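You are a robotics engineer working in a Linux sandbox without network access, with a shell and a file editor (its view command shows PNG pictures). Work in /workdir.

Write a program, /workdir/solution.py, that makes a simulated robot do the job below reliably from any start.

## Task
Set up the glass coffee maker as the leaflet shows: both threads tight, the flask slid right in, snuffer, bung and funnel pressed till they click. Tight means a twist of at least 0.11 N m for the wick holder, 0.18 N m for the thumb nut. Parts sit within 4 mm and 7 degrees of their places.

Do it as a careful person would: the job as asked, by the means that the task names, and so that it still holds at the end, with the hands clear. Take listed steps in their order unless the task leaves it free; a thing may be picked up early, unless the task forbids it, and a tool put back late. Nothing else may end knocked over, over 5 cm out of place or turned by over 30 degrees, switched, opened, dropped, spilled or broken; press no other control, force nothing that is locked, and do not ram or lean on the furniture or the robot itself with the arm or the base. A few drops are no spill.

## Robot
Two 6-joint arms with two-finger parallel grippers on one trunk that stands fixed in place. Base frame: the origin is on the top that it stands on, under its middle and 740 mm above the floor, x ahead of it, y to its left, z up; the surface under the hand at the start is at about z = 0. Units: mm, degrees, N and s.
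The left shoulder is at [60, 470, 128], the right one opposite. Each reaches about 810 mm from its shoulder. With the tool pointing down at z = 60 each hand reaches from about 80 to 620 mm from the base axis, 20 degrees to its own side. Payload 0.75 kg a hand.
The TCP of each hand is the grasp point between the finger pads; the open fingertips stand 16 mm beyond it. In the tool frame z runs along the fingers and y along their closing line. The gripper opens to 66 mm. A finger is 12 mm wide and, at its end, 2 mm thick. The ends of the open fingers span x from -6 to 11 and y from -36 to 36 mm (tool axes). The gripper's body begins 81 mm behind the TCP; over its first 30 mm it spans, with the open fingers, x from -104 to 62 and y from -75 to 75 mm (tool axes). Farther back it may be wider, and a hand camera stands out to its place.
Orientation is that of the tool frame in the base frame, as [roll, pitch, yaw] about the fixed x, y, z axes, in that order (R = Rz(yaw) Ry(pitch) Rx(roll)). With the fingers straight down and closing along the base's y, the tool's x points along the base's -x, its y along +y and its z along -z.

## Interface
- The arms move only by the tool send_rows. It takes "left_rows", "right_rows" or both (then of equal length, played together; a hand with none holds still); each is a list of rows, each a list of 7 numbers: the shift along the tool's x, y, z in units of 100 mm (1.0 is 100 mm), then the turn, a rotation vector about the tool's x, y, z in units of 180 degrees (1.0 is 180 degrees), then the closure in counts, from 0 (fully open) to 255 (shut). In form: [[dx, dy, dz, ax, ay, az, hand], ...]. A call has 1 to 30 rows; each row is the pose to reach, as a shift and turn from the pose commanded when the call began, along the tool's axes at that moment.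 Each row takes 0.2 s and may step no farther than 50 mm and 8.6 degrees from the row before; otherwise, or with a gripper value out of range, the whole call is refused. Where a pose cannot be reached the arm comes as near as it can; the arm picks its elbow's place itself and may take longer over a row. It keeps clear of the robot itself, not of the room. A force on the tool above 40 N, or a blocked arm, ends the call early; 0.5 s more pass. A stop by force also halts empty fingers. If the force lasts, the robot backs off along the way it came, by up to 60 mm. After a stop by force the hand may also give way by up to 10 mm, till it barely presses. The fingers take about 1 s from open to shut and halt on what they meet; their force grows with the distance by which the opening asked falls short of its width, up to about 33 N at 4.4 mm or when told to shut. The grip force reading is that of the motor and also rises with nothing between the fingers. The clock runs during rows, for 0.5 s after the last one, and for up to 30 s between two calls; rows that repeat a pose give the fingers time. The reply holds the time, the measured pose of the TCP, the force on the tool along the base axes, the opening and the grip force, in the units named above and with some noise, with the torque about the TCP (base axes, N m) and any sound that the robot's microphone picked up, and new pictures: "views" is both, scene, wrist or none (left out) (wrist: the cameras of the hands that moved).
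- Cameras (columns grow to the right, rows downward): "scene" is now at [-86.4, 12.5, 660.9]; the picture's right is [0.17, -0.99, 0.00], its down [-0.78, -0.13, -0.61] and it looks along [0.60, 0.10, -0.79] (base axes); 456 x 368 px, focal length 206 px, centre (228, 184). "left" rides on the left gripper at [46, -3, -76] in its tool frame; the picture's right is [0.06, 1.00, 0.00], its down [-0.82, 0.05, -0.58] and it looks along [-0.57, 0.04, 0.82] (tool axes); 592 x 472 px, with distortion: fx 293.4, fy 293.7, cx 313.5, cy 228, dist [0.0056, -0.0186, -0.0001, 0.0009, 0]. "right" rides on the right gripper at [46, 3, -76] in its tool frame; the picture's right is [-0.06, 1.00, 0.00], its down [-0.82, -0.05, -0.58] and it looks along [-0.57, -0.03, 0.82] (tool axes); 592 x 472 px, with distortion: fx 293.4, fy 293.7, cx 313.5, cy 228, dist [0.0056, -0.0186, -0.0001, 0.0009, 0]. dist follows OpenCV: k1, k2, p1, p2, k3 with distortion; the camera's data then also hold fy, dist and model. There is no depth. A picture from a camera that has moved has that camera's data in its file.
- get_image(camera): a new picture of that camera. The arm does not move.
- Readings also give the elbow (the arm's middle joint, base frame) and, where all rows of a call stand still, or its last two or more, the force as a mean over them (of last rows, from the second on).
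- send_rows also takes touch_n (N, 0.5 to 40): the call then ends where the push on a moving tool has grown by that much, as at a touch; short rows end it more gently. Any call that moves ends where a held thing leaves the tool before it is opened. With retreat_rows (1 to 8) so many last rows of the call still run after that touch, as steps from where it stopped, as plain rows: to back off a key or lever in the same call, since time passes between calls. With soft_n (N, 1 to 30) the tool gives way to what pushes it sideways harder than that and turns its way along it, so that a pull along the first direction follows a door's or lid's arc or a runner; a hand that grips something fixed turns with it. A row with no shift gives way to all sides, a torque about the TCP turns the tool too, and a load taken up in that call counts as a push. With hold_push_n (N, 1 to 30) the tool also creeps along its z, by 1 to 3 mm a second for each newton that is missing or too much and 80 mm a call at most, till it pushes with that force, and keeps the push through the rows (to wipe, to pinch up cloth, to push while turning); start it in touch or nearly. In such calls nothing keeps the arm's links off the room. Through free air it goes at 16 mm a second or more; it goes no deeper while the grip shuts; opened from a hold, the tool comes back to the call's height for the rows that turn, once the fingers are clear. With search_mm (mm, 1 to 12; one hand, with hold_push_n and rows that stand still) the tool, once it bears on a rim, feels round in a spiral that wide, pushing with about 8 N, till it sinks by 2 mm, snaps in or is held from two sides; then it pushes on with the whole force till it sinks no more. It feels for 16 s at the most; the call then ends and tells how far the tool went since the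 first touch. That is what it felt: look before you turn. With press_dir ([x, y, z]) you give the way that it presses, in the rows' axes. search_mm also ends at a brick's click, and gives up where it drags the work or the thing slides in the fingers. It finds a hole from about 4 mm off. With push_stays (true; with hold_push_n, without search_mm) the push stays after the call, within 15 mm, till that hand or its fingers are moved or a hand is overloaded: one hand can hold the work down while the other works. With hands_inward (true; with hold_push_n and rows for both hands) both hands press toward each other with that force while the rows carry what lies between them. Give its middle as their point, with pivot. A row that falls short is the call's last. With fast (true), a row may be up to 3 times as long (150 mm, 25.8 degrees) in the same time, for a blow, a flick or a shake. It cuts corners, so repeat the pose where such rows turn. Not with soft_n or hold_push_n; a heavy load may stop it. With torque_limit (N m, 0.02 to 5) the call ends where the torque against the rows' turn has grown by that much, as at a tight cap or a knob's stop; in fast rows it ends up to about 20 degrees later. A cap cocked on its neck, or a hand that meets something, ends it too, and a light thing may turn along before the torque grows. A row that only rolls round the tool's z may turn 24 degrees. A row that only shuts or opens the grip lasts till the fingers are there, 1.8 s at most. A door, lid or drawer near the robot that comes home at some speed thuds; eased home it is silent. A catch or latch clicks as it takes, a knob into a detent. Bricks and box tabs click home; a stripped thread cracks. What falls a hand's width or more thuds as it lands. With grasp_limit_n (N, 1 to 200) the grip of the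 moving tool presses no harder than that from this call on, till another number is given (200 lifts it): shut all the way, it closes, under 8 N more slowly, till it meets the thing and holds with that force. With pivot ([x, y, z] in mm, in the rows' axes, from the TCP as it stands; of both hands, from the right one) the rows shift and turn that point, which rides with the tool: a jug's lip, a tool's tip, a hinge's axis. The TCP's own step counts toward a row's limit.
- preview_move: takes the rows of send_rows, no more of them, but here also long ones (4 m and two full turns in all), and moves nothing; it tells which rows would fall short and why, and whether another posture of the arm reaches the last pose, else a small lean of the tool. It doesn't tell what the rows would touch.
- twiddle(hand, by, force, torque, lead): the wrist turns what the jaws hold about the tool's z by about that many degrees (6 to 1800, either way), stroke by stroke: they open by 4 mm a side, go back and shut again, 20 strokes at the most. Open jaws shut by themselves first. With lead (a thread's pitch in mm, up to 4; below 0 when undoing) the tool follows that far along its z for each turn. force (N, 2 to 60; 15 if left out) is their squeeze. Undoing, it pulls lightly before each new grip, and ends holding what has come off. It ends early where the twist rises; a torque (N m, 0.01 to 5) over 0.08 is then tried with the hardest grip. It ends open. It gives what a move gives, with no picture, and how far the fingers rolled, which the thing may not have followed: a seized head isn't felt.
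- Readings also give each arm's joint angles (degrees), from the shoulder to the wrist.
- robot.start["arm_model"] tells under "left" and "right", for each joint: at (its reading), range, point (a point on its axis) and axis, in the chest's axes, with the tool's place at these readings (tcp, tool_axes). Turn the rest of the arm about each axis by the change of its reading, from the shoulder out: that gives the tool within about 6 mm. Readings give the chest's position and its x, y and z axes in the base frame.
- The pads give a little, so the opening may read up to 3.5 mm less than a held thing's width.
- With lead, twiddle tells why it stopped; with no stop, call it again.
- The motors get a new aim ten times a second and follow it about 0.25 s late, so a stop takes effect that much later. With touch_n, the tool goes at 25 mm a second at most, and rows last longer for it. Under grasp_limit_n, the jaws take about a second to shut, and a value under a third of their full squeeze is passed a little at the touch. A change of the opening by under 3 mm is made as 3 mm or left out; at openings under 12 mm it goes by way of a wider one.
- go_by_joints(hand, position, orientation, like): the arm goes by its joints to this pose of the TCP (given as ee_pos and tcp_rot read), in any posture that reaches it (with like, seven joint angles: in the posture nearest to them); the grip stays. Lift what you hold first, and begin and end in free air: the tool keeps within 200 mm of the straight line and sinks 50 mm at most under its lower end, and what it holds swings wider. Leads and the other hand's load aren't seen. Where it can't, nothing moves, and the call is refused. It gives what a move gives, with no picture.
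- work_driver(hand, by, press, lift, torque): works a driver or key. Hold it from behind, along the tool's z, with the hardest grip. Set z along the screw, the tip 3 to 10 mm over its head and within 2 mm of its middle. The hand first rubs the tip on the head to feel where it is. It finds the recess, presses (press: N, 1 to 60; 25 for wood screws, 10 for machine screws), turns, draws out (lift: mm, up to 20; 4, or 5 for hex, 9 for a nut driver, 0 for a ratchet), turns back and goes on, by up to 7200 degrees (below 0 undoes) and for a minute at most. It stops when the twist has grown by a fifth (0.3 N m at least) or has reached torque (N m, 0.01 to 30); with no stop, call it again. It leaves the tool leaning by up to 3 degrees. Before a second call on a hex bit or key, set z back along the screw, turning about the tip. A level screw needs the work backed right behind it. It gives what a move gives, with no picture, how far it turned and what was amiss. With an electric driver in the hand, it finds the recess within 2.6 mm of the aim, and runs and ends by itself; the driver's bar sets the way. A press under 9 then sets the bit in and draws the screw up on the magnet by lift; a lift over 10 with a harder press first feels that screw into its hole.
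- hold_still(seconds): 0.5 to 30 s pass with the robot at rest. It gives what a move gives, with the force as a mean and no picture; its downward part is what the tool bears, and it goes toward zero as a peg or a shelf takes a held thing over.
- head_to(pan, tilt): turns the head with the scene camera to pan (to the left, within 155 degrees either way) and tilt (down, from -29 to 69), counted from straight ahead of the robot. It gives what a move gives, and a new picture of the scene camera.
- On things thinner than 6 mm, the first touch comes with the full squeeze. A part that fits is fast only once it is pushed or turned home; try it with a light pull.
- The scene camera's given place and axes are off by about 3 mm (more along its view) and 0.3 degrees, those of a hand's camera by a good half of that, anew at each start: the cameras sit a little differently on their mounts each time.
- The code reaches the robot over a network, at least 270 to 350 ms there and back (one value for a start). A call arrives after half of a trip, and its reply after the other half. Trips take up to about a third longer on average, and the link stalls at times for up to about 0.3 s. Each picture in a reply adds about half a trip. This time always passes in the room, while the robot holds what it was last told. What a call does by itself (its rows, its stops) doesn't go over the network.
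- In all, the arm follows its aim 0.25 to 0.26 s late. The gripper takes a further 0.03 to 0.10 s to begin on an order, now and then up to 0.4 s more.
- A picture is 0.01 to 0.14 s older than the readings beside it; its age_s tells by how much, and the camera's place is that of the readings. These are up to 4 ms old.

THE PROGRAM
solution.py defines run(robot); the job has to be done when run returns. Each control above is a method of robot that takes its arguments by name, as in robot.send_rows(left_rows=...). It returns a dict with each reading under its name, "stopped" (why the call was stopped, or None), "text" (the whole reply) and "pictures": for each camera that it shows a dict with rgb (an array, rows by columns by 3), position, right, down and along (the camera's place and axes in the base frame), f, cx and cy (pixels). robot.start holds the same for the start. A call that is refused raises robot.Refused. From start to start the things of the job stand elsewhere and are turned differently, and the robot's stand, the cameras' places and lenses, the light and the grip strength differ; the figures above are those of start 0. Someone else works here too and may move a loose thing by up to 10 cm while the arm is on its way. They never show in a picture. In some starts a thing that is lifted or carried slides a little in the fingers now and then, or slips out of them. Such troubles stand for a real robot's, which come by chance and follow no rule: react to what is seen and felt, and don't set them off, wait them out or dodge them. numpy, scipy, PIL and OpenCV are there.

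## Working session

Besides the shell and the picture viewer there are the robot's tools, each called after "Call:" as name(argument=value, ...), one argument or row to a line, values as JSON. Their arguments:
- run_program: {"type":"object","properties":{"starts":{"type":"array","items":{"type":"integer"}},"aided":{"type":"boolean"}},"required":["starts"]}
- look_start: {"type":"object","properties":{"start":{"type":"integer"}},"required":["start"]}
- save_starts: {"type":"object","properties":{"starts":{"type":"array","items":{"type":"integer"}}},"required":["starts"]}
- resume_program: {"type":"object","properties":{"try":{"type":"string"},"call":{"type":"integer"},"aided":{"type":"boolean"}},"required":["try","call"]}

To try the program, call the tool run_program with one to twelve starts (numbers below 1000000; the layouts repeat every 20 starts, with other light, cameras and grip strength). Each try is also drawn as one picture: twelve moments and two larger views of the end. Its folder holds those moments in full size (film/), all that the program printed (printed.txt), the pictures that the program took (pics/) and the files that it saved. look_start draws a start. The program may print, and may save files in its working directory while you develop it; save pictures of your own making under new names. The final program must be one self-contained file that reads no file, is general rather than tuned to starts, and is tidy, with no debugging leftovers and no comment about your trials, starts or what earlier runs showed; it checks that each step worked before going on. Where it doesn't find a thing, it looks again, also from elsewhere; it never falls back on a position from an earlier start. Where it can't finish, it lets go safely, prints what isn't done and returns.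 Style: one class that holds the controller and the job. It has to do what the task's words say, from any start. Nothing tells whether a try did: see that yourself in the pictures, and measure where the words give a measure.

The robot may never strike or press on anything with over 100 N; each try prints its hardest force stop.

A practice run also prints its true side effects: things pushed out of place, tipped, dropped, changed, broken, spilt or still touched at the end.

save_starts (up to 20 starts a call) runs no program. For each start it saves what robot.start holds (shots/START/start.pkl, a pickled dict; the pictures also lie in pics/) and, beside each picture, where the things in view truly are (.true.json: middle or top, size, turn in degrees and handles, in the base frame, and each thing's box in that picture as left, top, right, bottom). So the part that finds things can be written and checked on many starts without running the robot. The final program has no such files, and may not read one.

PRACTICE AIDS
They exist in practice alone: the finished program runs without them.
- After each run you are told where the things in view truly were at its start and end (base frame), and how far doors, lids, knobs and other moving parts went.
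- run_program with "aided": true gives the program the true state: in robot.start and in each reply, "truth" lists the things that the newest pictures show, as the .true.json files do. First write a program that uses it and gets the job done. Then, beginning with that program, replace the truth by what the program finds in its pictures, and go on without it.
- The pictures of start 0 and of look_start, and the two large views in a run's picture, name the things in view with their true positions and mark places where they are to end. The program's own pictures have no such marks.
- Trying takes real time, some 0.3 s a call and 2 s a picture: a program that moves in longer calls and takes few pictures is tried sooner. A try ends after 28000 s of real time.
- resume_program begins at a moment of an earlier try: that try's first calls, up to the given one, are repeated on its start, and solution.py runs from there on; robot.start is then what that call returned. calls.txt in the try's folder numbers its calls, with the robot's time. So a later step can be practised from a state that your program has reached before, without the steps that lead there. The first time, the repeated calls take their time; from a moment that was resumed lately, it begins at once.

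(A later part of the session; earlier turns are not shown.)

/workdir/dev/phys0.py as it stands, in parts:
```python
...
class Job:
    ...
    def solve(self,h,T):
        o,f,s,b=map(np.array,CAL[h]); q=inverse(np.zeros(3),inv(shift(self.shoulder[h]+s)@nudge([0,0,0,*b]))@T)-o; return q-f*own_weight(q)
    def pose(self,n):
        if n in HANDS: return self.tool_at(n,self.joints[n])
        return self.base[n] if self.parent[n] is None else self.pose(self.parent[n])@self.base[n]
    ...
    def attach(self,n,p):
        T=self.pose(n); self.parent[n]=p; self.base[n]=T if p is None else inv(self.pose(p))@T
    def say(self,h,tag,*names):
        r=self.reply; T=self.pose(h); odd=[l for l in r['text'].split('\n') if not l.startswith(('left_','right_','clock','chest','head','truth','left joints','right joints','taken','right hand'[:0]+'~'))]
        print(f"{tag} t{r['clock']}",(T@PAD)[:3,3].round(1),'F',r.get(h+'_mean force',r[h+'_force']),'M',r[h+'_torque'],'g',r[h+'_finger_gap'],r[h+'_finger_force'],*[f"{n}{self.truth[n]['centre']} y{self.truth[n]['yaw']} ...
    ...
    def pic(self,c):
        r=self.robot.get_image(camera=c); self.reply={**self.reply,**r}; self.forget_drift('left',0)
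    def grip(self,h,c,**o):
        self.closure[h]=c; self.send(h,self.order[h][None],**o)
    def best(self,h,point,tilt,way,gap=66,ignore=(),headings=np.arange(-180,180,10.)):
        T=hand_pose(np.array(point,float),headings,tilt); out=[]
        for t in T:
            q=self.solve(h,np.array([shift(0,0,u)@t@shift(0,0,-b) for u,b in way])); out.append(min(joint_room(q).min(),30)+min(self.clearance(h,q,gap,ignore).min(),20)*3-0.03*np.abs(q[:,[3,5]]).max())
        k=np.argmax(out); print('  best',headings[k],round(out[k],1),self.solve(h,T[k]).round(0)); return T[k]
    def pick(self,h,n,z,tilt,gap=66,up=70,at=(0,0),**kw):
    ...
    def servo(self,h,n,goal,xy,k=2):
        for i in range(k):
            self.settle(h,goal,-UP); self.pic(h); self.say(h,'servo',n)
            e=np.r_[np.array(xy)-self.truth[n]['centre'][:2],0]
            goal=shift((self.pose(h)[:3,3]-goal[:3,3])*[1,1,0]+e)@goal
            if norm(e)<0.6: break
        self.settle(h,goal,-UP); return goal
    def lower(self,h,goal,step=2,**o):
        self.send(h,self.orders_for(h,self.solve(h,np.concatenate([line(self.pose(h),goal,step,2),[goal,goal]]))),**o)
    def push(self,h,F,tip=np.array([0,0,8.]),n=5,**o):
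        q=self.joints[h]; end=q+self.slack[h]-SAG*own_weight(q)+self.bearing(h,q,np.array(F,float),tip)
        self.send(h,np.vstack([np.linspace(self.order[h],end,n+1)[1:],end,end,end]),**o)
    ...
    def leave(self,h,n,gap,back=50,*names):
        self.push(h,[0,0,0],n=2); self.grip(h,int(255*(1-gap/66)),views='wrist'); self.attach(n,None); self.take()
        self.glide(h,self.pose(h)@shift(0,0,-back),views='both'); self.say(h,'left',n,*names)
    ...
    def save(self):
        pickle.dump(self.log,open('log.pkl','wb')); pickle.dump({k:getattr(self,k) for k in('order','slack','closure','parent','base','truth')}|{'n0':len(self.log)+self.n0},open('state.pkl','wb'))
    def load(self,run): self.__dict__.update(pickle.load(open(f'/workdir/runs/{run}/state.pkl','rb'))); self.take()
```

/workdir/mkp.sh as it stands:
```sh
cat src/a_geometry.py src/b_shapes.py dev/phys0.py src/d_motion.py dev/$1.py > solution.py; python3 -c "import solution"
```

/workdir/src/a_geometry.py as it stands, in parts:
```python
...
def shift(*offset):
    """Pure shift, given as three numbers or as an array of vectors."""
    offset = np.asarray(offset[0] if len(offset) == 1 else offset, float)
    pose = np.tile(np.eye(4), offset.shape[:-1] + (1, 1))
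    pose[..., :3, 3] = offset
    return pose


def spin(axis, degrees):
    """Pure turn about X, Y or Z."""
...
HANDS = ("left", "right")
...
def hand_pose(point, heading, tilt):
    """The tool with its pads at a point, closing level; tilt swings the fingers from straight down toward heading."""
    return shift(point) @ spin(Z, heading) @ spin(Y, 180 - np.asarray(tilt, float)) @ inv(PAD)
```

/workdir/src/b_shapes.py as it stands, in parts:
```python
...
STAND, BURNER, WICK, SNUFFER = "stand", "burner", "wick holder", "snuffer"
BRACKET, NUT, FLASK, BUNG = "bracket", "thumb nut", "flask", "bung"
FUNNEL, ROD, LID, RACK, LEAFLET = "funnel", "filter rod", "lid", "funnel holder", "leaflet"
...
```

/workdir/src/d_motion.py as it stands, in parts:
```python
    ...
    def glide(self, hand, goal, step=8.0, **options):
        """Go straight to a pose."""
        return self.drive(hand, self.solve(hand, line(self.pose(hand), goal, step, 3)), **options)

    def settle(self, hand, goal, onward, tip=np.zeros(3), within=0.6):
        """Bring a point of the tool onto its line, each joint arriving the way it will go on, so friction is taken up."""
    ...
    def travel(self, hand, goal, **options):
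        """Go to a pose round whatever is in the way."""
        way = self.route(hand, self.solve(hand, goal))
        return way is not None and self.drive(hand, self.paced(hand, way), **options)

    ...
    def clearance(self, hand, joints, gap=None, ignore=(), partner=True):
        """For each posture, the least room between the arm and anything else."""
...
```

```bash
cd /workdir; cut -c1-420 runs/027_start1/printed.txt;  tail -1 runs/027_start1/calls.txt
```

```text
  best 63.0 86.3 [ -58.   -4.  114.    2.   70. -124.]
at flask t949.4 [233.4 203.9 121.1] F [0.8, -1.4, 1.8] M [0.04, 0.03, -0.07] g 66.0 0.1 flask[233.0, 204.0, 63.0] y69.0 t0
shut t951.2 [233.3 204.6 120.2] F [-0.45, 0.08, 2.53] M [0.07, 0.11, -0.04] g 50.8 31.2 flask[233.0, 205.0, 63.0] y69.0 t0
lifted t954.8 [232.2 203.8 209.5] F [1.0, -0.3, -3.8] M [-0.05, -0.04, 0.01] g 50.8 31.5 flask[232.0, 203.0, 152.0] y69.0 t0
   expected [231.76 203.85  89.37]
[ -66.56   16.95   71.5     1.71   92.14 -152.56] [ -70.67   32.21   47.22    1.72  101.17 -156.66]
before t962.4 [240.4  67.2 199.1] F [-1.3, 4.7, -2.9] M [-0.03, 0.02, 0.01] g 50.8 31.3 flask[241.0, 67.0, 142.0] y89.0 t1 stand[230.0, -18.0, 104.0] y83.0 t0 bracket[229.0, -29.0, 186.0] y83.0 t0
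in 20 t967.6 [237.8  47.3 198.1] F [-1.9, 5.74, -3.7] M [-0.08, 0.01, -0.05] g 50.8 31.1 flask[237.0, 47.0, 141.0] y89.0 t0 stand[230.0, -18.0, 104.0] y83.0 t0
in 35 t970.2 [236.1  33.4 198.5] F [-1.93, 5.87, -3.32] M [0.07, 0.05, -0.04] g 50.8 31.7 flask[236.0, 33.0, 142.0] y89.0 t1 stand[230.0, -18.0, 104.0] y83.0 t0
in 45 t972.4 [234.2  22.7 198.4] F [-1.65, 6.86, -3.84] M [-0.01, -0.09, -0.01] g 50.8 31.9 flask[234.0, 22.0, 141.0] y89.0 t1 stand[230.0, -18.0, 104.0] y83.0 t0
in 50 t974.2 [234.5  18.3 198.5] F [-1.78, 6.73, -4.25] M [-0.05, -0.03, -0.07] g 50.8 31.6 flask[234.0, 18.0, 142.0] y89.0 t1 stand[230.0, -18.0, 104.0] y83.0 t0
in 55 t976.2 [233.7  13.  198.8] F [-2.14, 7.27, -4.06] M [-0.05, 0.04, -0.07] g 50.8 31.2 flask[234.0, 13.0, 142.0] y89.0 t1 stand[230.0, -18.0, 104.0] y83.0 t0
in 60 t978.0 [232.9   8.2 199. ] F [-2.27, 7.15, -4.09] M [-0.08, 0.02, -0.05] g 50.8 31.5 flask[233.0, 8.0, 142.0] y89.0 t0 stand[230.0, -18.0, 104.0] y83.0 t0
in 64 t979.8 [232.6   4.1 199.1] F [-2.54, 7.57, -4.3] M [-0.05, 0.01, -0.06] g 50.8 31.8 flask[233.0, 4.0, 142.0] y89.0 t1 stand[230.0, -18.0, 104.0] y83.0 t0
in 67 t981.7 [232.1   1.6 199.6] F [-2.1, 7.7, -4.02] M [-0.07, 0.0, -0.08] g 50.8 31.2 flask[232.0, 1.0, 143.0] y89.0 t1 stand[230.0, -18.0, 104.0] y83.0 t0
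in 70 t983.5 [231.7  -1.6 199.4] F [-2.21, 7.73, -4.2] M [-0.08, -0.02, -0.08] g 50.8 31.6 flask[232.0, -2.0, 143.0] y89.0 t0 stand[230.0, -18.0, 104.0] y83.0 t0
in 73 t985.5 [231.7  -4.  200.2] F [-1.93, 8.17, -4.52] M [0.0, 0.0, -0.07] g 50.8 31.7 flask[232.0, -4.0, 143.0] y89.0 t0 stand[230.0, -18.0, 104.0] y83.0 t0
in 76 t987.3 [232.4  -4.7 200.4] F [-2.07, 8.21, -2.47] M [0.13, 0.07, -0.11] g 50.8 31.4 flask[232.0, -5.0, 144.0] y90.0 t0 stand[230.0, -18.0, 104.0] y83.0 t0
down t990.2 [231.6  -3.8 196. ] F [3.85, -8.44, 4.93] M [0.12, 0.07, 0.02] g 50.8 31.3 flask[232.0, -5.0, 139.0] y90.0 t1 stand[230.0, -18.0, 104.0] y83.0 t0
left t996.3 [229.7  -2.1 258.8] F [-2.3, 7.1, -2.9] M [-0.05, -0.01, -0.03] g 65.8 0.0 flask[232.0, -3.0, 139.0] y90.0 t0 stand[230.0, -18.0, 104.0] y83.0 t0 bracket[229.0, -29.0, 186.0] y83.0 t0
{'name': 'coffee flask', 'centre': [232.0, -3.0, 139.0], 'size': [80.0, 80.0, 126.0], 'yaw': 90.0, 'tilt': 0, 'foot_top_z': [76.0, 202.0]} {'name': 'flask bracket', 'centre': [229.0, -29.0, 186.0], 'size': [116.0, 56.0, 20.0], 'yaw': 83.0, 'tilt': 0, 'foot_top_z': [176.0, 196.0]}
444 997.0 s get_image
```

```bash
cd /workdir
cat > dev/e11.py <<'EOF'

def run(robot):
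    j=Job(robot); h='left'; j.load('027_start1')
    try:
        S=j.pose(FLASK); c=S[:3,3]*[1,1,0]
        T=j.pick(h,BUNG,20,0,60,up=70)
        T=j.best(h,c+[0,0,202+6],0,[(0,0),(20,0),(45,0)],44,[BUNG,FLASK])
        assert j.travel(h,shift(0,0,40)@T,views='both'); j.glide(h,shift(0,0,22)@T); G=j.servo(h,BUNG,shift(0,0,19)@T,c[:2]); j.pic('right')
        for d in (6,10,14,18,21):
            j.lower(h,shift(0,0,-d)@G,views='wrist'); j.say(h,'down',BUNG,FLASK)
        for F in (5,10,15,20,25,30):
            j.push(h,[0,0,-F],views='wrist'); j.say(h,'push%d'%F,BUNG,FLASK); print(j.truth[BUNG]['foot_top_z'])
            if 'heard' in j.reply['text']: break
        j.leave(h,BUNG,60,50,FLASK,STAND); print(j.truth[BUNG]); j.pic('right')
        p=(j.pose(FUNNEL)@[0,0,119.5,1])[:3]
        for hh in HANDS:
            for t in (-80,-70,-60,60,70,80,90):
                print(hh,t,end=''); j.best(hh,p,t,[(0,0),(0,25),(0,60),(60,0),(125,0)],38,[FUNNEL])
    finally: j.save()
EOF
sh mkp.sh e11
```

```text
(no output)
```

Call:
resume_program(
  try="027_start1",
  call=444,
  aided=true,
)

```text
start 1: the program ran to its end; ended at 1062 s after 30 calls; force stops 0; side effects: none; picture: runs/028_start1/film.png
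truly, at the start (base frame, mm): coffee maker stand middle [221.0, -12.0, 104.0], turned 94.0 degrees; spirit burner middle [297.0, -221.0, 18.0], turned 106.0 degrees; flask bracket middle [101.0, -177.0, 10.0], turned 104.0 degrees; coffee flask middle [233.0, 204.0, 63.0], turned 69.0 degrees; filter rod middle [100.0, 288.0, 75.0], turned 57.0 degrees; funnel lid middle [243.0, 323.0, 17.0], turned 119.0 degrees; wick holder middle [354.0, 8.0, 14.0], turned 67.0 degrees; snuffer cap middle [257.0, -321.0, 9.0], turned 61.0 degrees; thumb nut middle [168.0, -379.0, 12.0], turned 70.0 degrees; rubber bung middle [351.0, 95.0, 12.0], turned 110.0 degrees; glass funnel middle [56.0, 221.0, 127.0], turned 57.0 degrees; funnel holder middle [70.0, 248.0, 65.0], turned 57.0 degrees
truly, at the end (base frame, mm): coffee maker stand middle [230.0, -18.0, 104.0], turned 83.0 degrees; spirit burner middle [231.0, -4.0, 24.0], turned 61.0 degrees; flask bracket middle [229.0, -29.0, 186.0], turned 83.0 degrees; coffee flask middle [231.0, -2.0, 139.0], turned 91.0 degrees; filter rod middle [100.0, 288.0, 75.0], turned 57.0 degrees; funnel lid middle [243.0, 323.0, 17.0], turned 119.0 degrees; wick holder middle [231.0, -4.0, 46.0], turned -10.0 degrees; snuffer cap middle [231.0, -4.0, 56.0], turned 138.0 degrees; thumb nut middle [223.0, -75.0, 207.0], turned 90.0 degrees; rubber bung middle [231.0, -2.0, 202.0], turned 99.0 degrees; glass funnel middle [56.0, 221.0, 127.0], turned 57.0 degrees; funnel holder middle [70.0, 248.0, 65.0], turned 57.0 degrees
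.0, 219.0] y99.0 t0
down t1039.9 [232.7  -3.5 219.6] F [3.24, -9.04, 3.66] M [0.09, -0.02, -0.03] g 39.8 32.0 bung[232.0, -3.0, 212.0] y99.0 t0 flask[232.0, -3.0, 139.0] y90.0 t0
down t1041.7 [231.7  -3.3 218.3] F [2.86, -6.63, 2.31] M [0.0, -0.01, -0.06] g 39.8 31.8 bung[232.0, -3.0, 211.0] y99.0 t0 flask[232.0, -3.0, 139.0] y90.0 t0
down t1043.8 [231.5  -4.1 211. ] F [3.59, -8.73, 3.13] M [0.06, 0.02, 0.08] g 39.8 32.1 bung[231.0, -4.0, 204.0] y99.0 t0 flask[232.0, -3.0, 139.0] y90.0 t0
down t1045.6 [232.   -3.9 209.4] F [2.41, -9.15, 3.56] M [0.08, -0.03, 0.04] g 39.8 31.6 bung[232.0, -4.0, 202.0] y99.0 t0 flask[232.0, -3.0, 139.0] y90.0 t0
down t1047.4 [231.9  -3.6 209.4] F [2.77, -7.06, 4.43] M [0.0, -0.01, -0.05] g 39.8 32.6 bung[232.0, -3.0, 202.0] y99.0 t1 flask[232.0, -3.0, 139.0] y90.0 t0
push5 t1050.0 [231.6  -3.6 209.3] F [2.86, -6.97, 7.05] M [0.12, 0.04, -0.07] g 39.8 31.9 bung[232.0, -3.0, 202.0] y99.0 t1 flask[232.0, -3.0, 139.0] y90.0 t0
[189.0, 214.0]
push10 t1052.7 [231.   -2.4 209. ] F [2.06, -4.22, 8.75] M [0.08, 0.06, -0.01] g 39.8 32.2 bung[231.0, -2.0, 202.0] y99.0 t1 flask[231.0, -2.0, 139.0] y90.0 t0
[189.0, 214.0]
push15 t1055.3 [231.   -2.  208.7] F [0.82, 0.46, 7.84] M [-0.06, 0.08, 0.01] g 39.8 32.2 bung[231.0, -2.0, 201.0] y99.0 t1 flask[231.0, -3.0, 139.0] y91.0 t0 heard: snap
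[189.0, 214.0]
left t1061.3 [228.6  -0.6 260.5] F [-2.2, 8.2, -3.5] M [0.0, 0.02, -0.07] g 59.8 0.1 bung[231.0, -2.0, 202.0] y99.0 t0 flask[231.0, -2.0, 139.0] y91.0 t0 stand[230.0, -18.0, 104.0] y83.0 t0
{'name': 'rubber bung', 'centre': [231.0, -2.0, 202.0], 'size': [42.0, 42.0, 24.0], 'yaw': 99.0, 'tilt': 0, 'foot_top_z': [190.0, 214.0]}
left -80  best 20.0 11.0 [-44.   6. 139. -61.  97. -34.]
left -70  best 30.0 23.8 [-43.  -6. 144. -62.  87. -43.]
left -60  best 30.0 24.8 [-47. -13. 142. -57.  81. -53.]
left 60  best -150.0 23.3 [-47. -13. 142. -57.  81. 127.]
left 70  best -150.0 21.8 [-43.  -6. 144. -62.  87. 137.]
left 80  best -160.0 8.6 [-44.   6. 139. -61.  97. 146.]
left 90  best -160.0 -0.1 [-44.  14. 139. -64. 102. 152.]
right -80  best -70.0 12.0 [ 82.  39.  80. 124.  29.  50.]
right -70  best -80.0 -2.1 [ 86.  36.  79. 111.  10.  68.]
right -60  best -80.0 -0.9 [ 86.  36.  72.  43.  15. 135.]
right 60  best 100.0 2.3 [ 86.  36.  72.  43.  15. -45.]
right 70  best 100.0 -1.7 [  86.   36.   79.  111.   10. -112.]
right 80  best 110.0 11.8 [  82.   39.   80.  124.   29. -130.]
right 90  best 110.0 9.4 [  81.   43.   82.  141.   40. -145.]
```

```bash
cd /workdir; cut -c1-320 runs/028_start1/printed.txt;  tail -1 runs/028_start1/calls.txt
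```

```text
  best -60.0 65.9 [-53.  31.  84.   2.  65.   4.]
at bung t1016.3 [350.6  94.9  19.9] F [0.0, -1.1, 1.2] M [0.07, 0.0, 0.02] g 59.8 0.0 bung[351.0, 95.0, 12.0] y110.0 t0
shut t1018.3 [350.3  95.7  19.7] F [-0.87, 0.43, 2.57] M [-0.08, 0.05, -0.09] g 32.8 27.8 bung[350.0, 95.0, 12.0] y110.0 t0
lifted t1021.3 [352.3  95.1  90. ] F [-0.2, -0.3, -1.8] M [-0.07, -0.01, 0.02] g 32.8 27.8 bung[352.0, 95.0, 82.0] y109.0 t0
   expected [352.44  94.79  70.25]
  best -70.0 48.5 [-71.  33.  44.   2. 104.  -4.]
servo t1032.5 [232.4  -2.4 228.1] F [1.2, -5.7, 1.0] M [-0.03, -0.02, -0.01] g 39.8 32.4 bung[232.0, -2.0, 221.0] y99.0 t0
servo t1037.1 [232.5  -3.3 226.3] F [1.1, -3.2, 0.5] M [-0.02, 0.01, -0.06] g 39.8 32.4 bung[232.0, -3.0, 219.0] y99.0 t0
down t1039.9 [232.7  -3.5 219.6] F [3.24, -9.04, 3.66] M [0.09, -0.02, -0.03] g 39.8 32.0 bung[232.0, -3.0, 212.0] y99.0 t0 flask[232.0, -3.0, 139.0] y90.0 t0
down t1041.7 [231.7  -3.3 218.3] F [2.86, -6.63, 2.31] M [0.0, -0.01, -0.06] g 39.8 31.8 bung[232.0, -3.0, 211.0] y99.0 t0 flask[232.0, -3.0, 139.0] y90.0 t0
down t1043.8 [231.5  -4.1 211. ] F [3.59, -8.73, 3.13] M [0.06, 0.02, 0.08] g 39.8 32.1 bung[231.0, -4.0, 204.0] y99.0 t0 flask[232.0, -3.0, 139.0] y90.0 t0
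down t1045.6 [232.   -3.9 209.4] F [2.41, -9.15, 3.56] M [0.08, -0.03, 0.04] g 39.8 31.6 bung[232.0, -4.0, 202.0] y99.0 t0 flask[232.0, -3.0, 139.0] y90.0 t0
down t1047.4 [231.9  -3.6 209.4] F [2.77, -7.06, 4.43] M [0.0, -0.01, -0.05] g 39.8 32.6 bung[232.0, -3.0, 202.0] y99.0 t1 flask[232.0, -3.0, 139.0] y90.0 t0
push5 t1050.0 [231.6  -3.6 209.3] F [2.86, -6.97, 7.05] M [0.12, 0.04, -0.07] g 39.8 31.9 bung[232.0, -3.0, 202.0] y99.0 t1 flask[232.0, -3.0, 139.0] y90.0 t0
[189.0, 214.0]
push10 t1052.7 [231.   -2.4 209. ] F [2.06, -4.22, 8.75] M [0.08, 0.06, -0.01] g 39.8 32.2 bung[231.0, -2.0, 202.0] y99.0 t1 flask[231.0, -2.0, 139.0] y90.0 t0
[189.0, 214.0]
push15 t1055.3 [231.   -2.  208.7] F [0.82, 0.46, 7.84] M [-0.06, 0.08, 0.01] g 39.8 32.2 bung[231.0, -2.0, 201.0] y99.0 t1 flask[231.0, -3.0, 139.0] y91.0 t0 heard: snap
[189.0, 214.0]
left t1061.3 [228.6  -0.6 260.5] F [-2.2, 8.2, -3.5] M [0.0, 0.02, -0.07] g 59.8 0.1 bung[231.0, -2.0, 202.0] y99.0 t0 flask[231.0, -2.0, 139.0] y91.0 t0 stand[230.0, -18.0, 104.0] y83.0 t0
{'name': 'rubber bung', 'centre': [231.0, -2.0, 202.0], 'size': [42.0, 42.0, 24.0], 'yaw': 99.0, 'tilt': 0, 'foot_top_z': [190.0, 214.0]}
left -80  best 20.0 11.0 [-44.   6. 139. -61.  97. -34.]
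left -70  best 30.0 23.8 [-43.  -6. 144. -62.  87. -43.]
left -60  best 30.0 24.8 [-47. -13. 142. -57.  81. -53.]
left 60  best -150.0 23.3 [-47. -13. 142. -57.  81. 127.]
left 70  best -150.0 21.8 [-43.  -6. 144. -62.  87. 137.]
left 80  best -160.0 8.6 [-44.   6. 139. -61.  97. 146.]
left 90  best -160.0 -0.1 [-44.  14. 139. -64. 102. 152.]
right -80  best -70.0 12.0 [ 82.  39.  80. 124.  29.  50.]
right -70  best -80.0 -2.1 [ 86.  36.  79. 111.  10.  68.]
right -60  best -80.0 -0.9 [ 86.  36.  72.  43.  15. 135.]
right 60  best 100.0 2.3 [ 86.  36.  72.  43.  15. -45.]
right 70  best 100.0 -1.7 [  86.   36.   79.  111.   10. -112.]
right 80  best 110.0 11.8 [  82.   39.   80.  124.   29. -130.]
right 90  best 110.0 9.4 [  81.   43.   82.  141.   40. -145.]
474 1062.0 s get_image
```

```bash
cd /workdir
cat > dev/e12.py <<'EOF'

def run(robot):
    j=Job(robot); h='left'; j.load('028_start1')
    try:
        c=j.pose(BUNG)[:3,3]*[1,1,0]
        p=(j.pose(FUNNEL)@[0,0,120.5,1])[:3]; t=-72
        j.closure[h]=int(255*(1-40/66))
        print(j.travel('right',hand_pose(p+[60,-130,10],115,85)@spin(Z,0),views='both'))
        T=j.best(h,p,t,[(0,0),(0,25),(0,60),(60,0),(125,0)],38,[FUNNEL])
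        for tt in (-90,-80,-72,-65,-60,60,65,72,80):
            q=j.solve(h,hand_pose(p,30 if tt<0 else -150,tt))[None]; print(tt,j.clearance(h,q,28,[FUNNEL]),j.clearance(h,q,32,[RACK,ROD]),j.clearance(h,q,40,[RACK,ROD]))
        assert j.travel(h,T@shift(0,0,-60),views='wrist')
        for d in (30,15,5):
            j.glide(h,T@shift(0,0,-d),views='wrist'); j.say(h,'near',FUNNEL,RACK)
        j.settle(h,T,T[:3,2]); j.pic(h); j.pic('right'); j.say(h,'at',FUNNEL,RACK)
        j.grip(h,255,views='wrist'); j.say(h,'shut',FUNNEL,RACK); j.attach(FUNNEL,h); j.pic('right')
        for d in (10,40,80,125):
            j.glide(h,shift(0,0,d)@T,step=5,views='wrist'); j.say(h,'up',FUNNEL,RACK)
        j.pic('right'); j.travel('right',hand_pose([330,-170,270],110,75))
        T=j.best(h,c+[0,0,214+8.5],t,[(0,0),(0,40),(60,0),(120,0)],30,[FUNNEL,BUNG])
        assert j.travel(h,shift(0,0,135)@T,views='both'); j.glide(h,shift(0,0,122)@T); G=j.servo(h,FUNNEL,shift(0,0,118)@T,c[:2]); j.pic('right')
        for d in (4,8,14,30,60,90,105,112,116,119):
            j.lower(h,shift(0,0,-d)@G,step=3,views='wrist'); j.say(h,'down',FUNNEL,BUNG); print(j.truth[FUNNEL]['foot_top_z'])
        j.pic('right')
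        for F in (5,10,15,20):
            j.push(h,[0,0,-F],views='wrist'); j.say(h,'push%d'%F,FUNNEL,BUNG); print(j.truth[FUNNEL]['foot_top_z'])
            if 'heard' in j.reply['text']: break
        j.pic('right')
    finally: j.save()
EOF
sh mkp.sh e12
```

```text
(no output)
```

Call:
resume_program(
  try="028_start1",
  call=474,
  aided=true,
)

```text
start 1: the program ran to its end; ended at 1162 s after 42 calls; force stops 0; side effects: coffee funnel on the floor; coffee bung is still touched; picture: runs/029_start1/film.png
truly, at the start (base frame, mm): coffee maker stand middle [221.0, -12.0, 104.0], turned 94.0 degrees; spirit burner middle [297.0, -221.0, 18.0], turned 106.0 degrees; flask bracket middle [101.0, -177.0, 10.0], turned 104.0 degrees; coffee flask middle [233.0, 204.0, 63.0], turned 69.0 degrees; filter rod middle [100.0, 288.0, 75.0], turned 57.0 degrees; funnel lid middle [243.0, 323.0, 17.0], turned 119.0 degrees; wick holder middle [354.0, 8.0, 14.0], turned 67.0 degrees; snuffer cap middle [257.0, -321.0, 9.0], turned 61.0 degrees; thumb nut middle [168.0, -379.0, 12.0], turned 70.0 degrees; rubber bung middle [351.0, 95.0, 12.0], turned 110.0 degrees; glass funnel middle [56.0, 221.0, 127.0], turned 57.0 degrees; funnel holder middle [70.0, 248.0, 65.0], turned 57.0 degrees
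truly, at the end (base frame, mm): coffee maker stand middle [200.0, -16.0, 104.0], turned 111.0 degrees; spirit burner middle [195.0, -2.0, 24.0], turned 88.0 degrees; flask bracket middle [206.0, -25.0, 186.0], turned 108.0 degrees; coffee flask middle [191.0, 22.0, 139.0], turned 119.0 degrees; filter rod middle [95.0, 277.0, 75.0], turned 53.0 degrees; funnel lid middle [243.0, 323.0, 17.0], turned 119.0 degrees; thumb nut middle [220.0, -69.0, 207.0], turned 118.0 degrees; rubber bung middle [191.0, 23.0, 201.0], turned 119.0 degrees; funnel holder middle [61.0, 241.0, 65.0], turned 51.0 degrees; leaflet middle [-205.0, 25.0, 133.0], turned 96.0 degrees
6] g 23.6 31.9 funnel[44.0, 214.0, 257.0] y51.0 t2 funnel holder[61.0, 241.0, 65.0] y51.0 t0
  best 150.0 79.4 [-91.   9. 106.  87.  57.  67.]
servo t1130.8 [230.6  -2.6 340.9] F [-0.7, 0.1, 0.1] M [0.05, 0.08, 0.06] g 23.2 32.0 funnel[242.0, -8.0, 332.0] y170.0 t11
servo t1133.4 [219.6   3.9 340. ] F [0.1, -0.1, 0.7] M [0.09, 0.06, 0.06] g 23.2 31.6 funnel[231.0, -2.0, 331.0] y170.0 t11
down t1136.0 [220.3   3.7 336.9] F [-0.18, -0.18, 0.18] M [0.04, 0.03, -0.03] g 23.2 31.8 funnel[231.0, -2.0, 327.0] y170.0 t11 bung[192.0, 22.0, 202.0] y119.0 t0
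[212.0, 443.0]
down t1137.8 [220.2   4.3 332.9] F [-0.12, -4.38, 0.13] M [0.07, 0.07, 0.05] g 23.2 31.4 funnel[231.0, -1.0, 323.0] y170.0 t11 bung[192.0, 22.0, 202.0] y119.0 t0
[208.0, 439.0]
down t1139.9 [219.6   4.8 328.9] F [0.44, -4.27, 0.64] M [0.08, 0.06, 0.06] g 23.2 31.7 funnel[231.0, -1.0, 320.0] y170.0 t11 bung[191.0, 23.0, 202.0] y119.0 t0
[205.0, 435.0]
down t1142.7 [223.2   4.5 326. ] F [0.91, -2.04, 8.51] M [-0.03, -0.01, 0.05] g 23.2 32.6 funnel[234.0, -1.0, 317.0] y170.0 t12 bung[192.0, 23.0, 201.0] y119.0 t5
[202.0, 432.0]
down t1147.0 [218.1   3.4 283.7] F [0.9, 0.0, 1.3] M [0.05, 0.0, 0.03] g 0.0 25.1 funnel[574.0, -29.0, -337.0] y-133.0 t126 bung[191.0, 23.0, 202.0] y119.0 t0 heard: thud stopped in row 17 (left hand): the held thing left the tool; the commanded pose is now the measured one
[-437.0, -237.0]
down t1150.8 [219.2   4.5 248.7] F [-0.56, -0.7, 1.85] M [0.03, 0.03, 0.03] g 0.0 24.7 funnel[835.0, -95.0, -714.0] y-159.0 t79 bung[191.0, 23.0, 202.0] y119.0 t0 heard: thud
[-782.0, -646.0]
down t1153.3 [219.    3.8 232.6] F [-0.54, -1.15, 1.71] M [0.06, 0.0, 0.08] g 0.0 25.3 funnel[835.0, -95.0, -714.0] y-159.0 t79 bung[191.0, 23.0, 202.0] y119.0 t0
[-782.0, -646.0]
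down t1155.1 [219.3   4.9 226.7] F [-0.4, -0.43, 1.52] M [0.05, -0.04, 0.06] g 0.0 24.7 funnel[835.0, -95.0, -714.0] y-159.0 t79 bung[191.0, 23.0, 202.0] y119.0 t0
[-782.0, -646.0]
down t1156.7 [219.6   5.  222.7] F [-0.37, -0.12, 2.11] M [0.06, -0.02, 0.09] g 0.0 25.4 funnel[835.0, -95.0, -714.0] y-159.0 t79 bung[191.0, 23.0, 202.0] y119.0 t0
[-782.0, -646.0]
down t1158.3 [219.4   4.8 219.8] F [-0.25, -0.19, 1.89] M [0.07, 0.0, 0.07] g 0.0 24.8 funnel[835.0, -95.0, -714.0] y-159.0 t79 bung[191.0, 23.0, 202.0] y119.0 t0
[-782.0, -646.0]
push5 t1161.4 [219.7   5.6 217.8] F [0.04, -1.17, 11.22] M [0.2, 0.26, 0.07] g 0.0 25.0 funnel[835.0, -95.0, -714.0] y-159.0 t79 bung[191.0, 23.0, 201.0] y119.0 t1 heard: snap
[-782.0, -646.0]
```

```bash
cd /workdir; cut -c1-320 runs/029_start1/printed.txt;  tail -1 runs/029_start1/calls.txt
```

```text
True
  best 30.0 26.6 [-43.  -5. 144. -63.  88. -41.]
-90 [-11.67] [0.56] [2.09]
-80 [-4.47] [-1.64] [-0.11]
-72 [2.4] [-3.34] [-1.37]
-65 [1.86] [-5.53] [-2.87]
-60 [1.52] [-7.4] [-4.54]
60 [1.52] [-7.4] [-4.54]
65 [1.86] [-5.53] [-2.87]
72 [2.4] [-3.34] [-1.37]
80 [-4.47] [-1.64] [-0.11]
near t1076.6 [ 80.7 235.6 147.2] F [2.1, -0.5, -2.5] M [0.03, 0.02, -0.03] g 39.8 0.3 funnel[55.0, 221.0, 127.0] y54.0 t1 funnel holder[70.0, 248.0, 65.0] y57.0 t0
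near t1078.2 [ 68.9 227.8 142.8] F [4.3, -1.2, -1.8] M [0.01, 0.04, -0.07] g 39.8 0.3 funnel[50.0, 217.0, 127.0] y50.0 t1 funnel holder[65.0, 244.0, 65.0] y54.0 t0
near t1079.8 [ 60.7 223.2 140.5] F [2.7, 2.9, 4.3] M [0.26, -0.07, -0.07] g 40.0 0.6 funnel[48.0, 216.0, 127.0] y48.0 t1 funnel holder[64.0, 243.0, 65.0] y54.0 t0
at t1090.2 [ 56.4 220.5 139.8] F [0.4, 3.3, 21.4] M [1.23, -0.76, -0.03] g 40.0 1.2 funnel[44.0, 214.0, 127.0] y51.0 t1 funnel holder[60.0, 241.0, 65.0] y52.0 t0
shut t1092.7 [ 55.8 220.8 140.4] F [-0.93, 4.94, 21.56] M [1.19, -0.78, 0.44] g 24.0 32.1 funnel[43.0, 214.0, 132.0] y51.0 t1 funnel holder[60.0, 239.0, 65.0] y51.0 t0
up t1094.8 [ 56.5 222.7 141.6] F [-0.7, 0.1, -5.0] M [-0.07, 0.0, 0.09] g 23.8 31.7 funnel[44.0, 215.0, 133.0] y51.0 t1 funnel holder[61.0, 241.0, 65.0] y51.0 t0
up t1097.6 [ 56.2 221.3 178.1] F [-0.6, -0.6, -4.6] M [0.03, -0.14, -0.02] g 23.6 32.2 funnel[44.0, 214.0, 169.0] y51.0 t2 funnel holder[61.0, 241.0, 65.0] y51.0 t0
up t1100.7 [ 55.5 220.6 218.5] F [0.2, -0.3, -4.3] M [0.02, -0.14, 0.04] g 23.6 32.0 funnel[43.0, 214.0, 210.0] y50.0 t2 funnel holder[61.0, 241.0, 65.0] y51.0 t0
up t1103.9 [ 56.4 220.8 265.7] F [0.6, 0.0, -3.0] M [-0.04, 0.01, -0.06] g 23.6 31.9 funnel[44.0, 214.0, 257.0] y51.0 t2 funnel holder[61.0, 241.0, 65.0] y51.0 t0
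  best 150.0 79.4 [-91.   9. 106.  87.  57.  67.]
servo t1130.8 [230.6  -2.6 340.9] F [-0.7, 0.1, 0.1] M [0.05, 0.08, 0.06] g 23.2 32.0 funnel[242.0, -8.0, 332.0] y170.0 t11
servo t1133.4 [219.6   3.9 340. ] F [0.1, -0.1, 0.7] M [0.09, 0.06, 0.06] g 23.2 31.6 funnel[231.0, -2.0, 331.0] y170.0 t11
down t1136.0 [220.3   3.7 336.9] F [-0.18, -0.18, 0.18] M [0.04, 0.03, -0.03] g 23.2 31.8 funnel[231.0, -2.0, 327.0] y170.0 t11 bung[192.0, 22.0, 202.0] y119.0 t0
[212.0, 443.0]
down t1137.8 [220.2   4.3 332.9] F [-0.12, -4.38, 0.13] M [0.07, 0.07, 0.05] g 23.2 31.4 funnel[231.0, -1.0, 323.0] y170.0 t11 bung[192.0, 22.0, 202.0] y119.0 t0
[208.0, 439.0]
down t1139.9 [219.6   4.8 328.9] F [0.44, -4.27, 0.64] M [0.08, 0.06, 0.06] g 23.2 31.7 funnel[231.0, -1.0, 320.0] y170.0 t11 bung[191.0, 23.0, 202.0] y119.0 t0
[205.0, 435.0]
down t1142.7 [223.2   4.5 326. ] F [0.91, -2.04, 8.51] M [-0.03, -0.01, 0.05] g 23.2 32.6 funnel[234.0, -1.0, 317.0] y170.0 t12 bung[192.0, 23.0, 201.0] y119.0 t5
[202.0, 432.0]
down t1147.0 [218.1   3.4 283.7] F [0.9, 0.0, 1.3] M [0.05, 0.0, 0.03] g 0.0 25.1 funnel[574.0, -29.0, -337.0] y-133.0 t126 bung[191.0, 23.0, 202.0] y119.0 t0 heard: thud stopped in row 17 (left hand): the held thing left the tool; the commanded pose is now the measured one
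[-437.0, -237.0]
down t1150.8 [219.2   4.5 248.7] F [-0.56, -0.7, 1.85] M [0.03, 0.03, 0.03] g 0.0 24.7 funnel[835.0, -95.0, -714.0] y-159.0 t79 bung[191.0, 23.0, 202.0] y119.0 t0 heard: thud
[-782.0, -646.0]
down t1153.3 [219.    3.8 232.6] F [-0.54, -1.15, 1.71] M [0.06, 0.0, 0.08] g 0.0 25.3 funnel[835.0, -95.0, -714.0] y-159.0 t79 bung[191.0, 23.0, 202.0] y119.0 t0
[-782.0, -646.0]
down t1155.1 [219.3   4.9 226.7] F [-0.4, -0.43, 1.52] M [0.05, -0.04, 0.06] g 0.0 24.7 funnel[835.0, -95.0, -714.0] y-159.0 t79 bung[191.0, 23.0, 202.0] y119.0 t0
[-782.0, -646.0]
down t1156.7 [219.6   5.  222.7] F [-0.37, -0.12, 2.11] M [0.06, -0.02, 0.09] g 0.0 25.4 funnel[835.0, -95.0, -714.0] y-159.0 t79 bung[191.0, 23.0, 202.0] y119.0 t0
[-782.0, -646.0]
down t1158.3 [219.4   4.8 219.8] F [-0.25, -0.19, 1.89] M [0.07, 0.0, 0.07] g 0.0 24.8 funnel[835.0, -95.0, -714.0] y-159.0 t79 bung[191.0, 23.0, 202.0] y119.0 t0
[-782.0, -646.0]
push5 t1161.4 [219.7   5.6 217.8] F [0.04, -1.17, 11.22] M [0.2, 0.26, 0.07] g 0.0 25.0 funnel[835.0, -95.0, -714.0] y-159.0 t79 bung[191.0, 23.0, 201.0] y119.0 t1 heard: snap
[-782.0, -646.0]
516 1161.9 s get_image
```

```bash
cd /workdir; ls; ls src dev runs
```

```text
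dev
mkp.sh
pics
runs
shots
solution.py
src
start0
tab.py
dev:
an1.py
an2.py
an3.py
an4.py
an5.py
base0.py
bp.py
cal.pkl
cal0.py
cal1.py
dev
e1.py
e10.py
e11.py
e12.py
e2.py
e3.py
e4.py
e5.py
e6.py
e7.py
e8.py
e9.py
kin.py
kin0.py
mot0.py
ov.py
phys0.py
pics
plot.py
runs
sc.py
sc1.py
sc2.py
sc3.py
sc4.py
show.py
vis0.py
zoom.py

runs:
002_start1
003_start17
004_start1
005_start1
006_start1
007_start1
008_start1
009_start1
010_start1
011_start1
012_start1
013_start1
014_start1
015_start1
016_start1
017_start1
018_start1
019_start1
020_start1
021_start1
022_start1
023_start1
024_start1
025_start1
026_start1
027_start1
028_start1
029_start1

src:
a_geometry.py
b_shapes.py
d_motion.py
```

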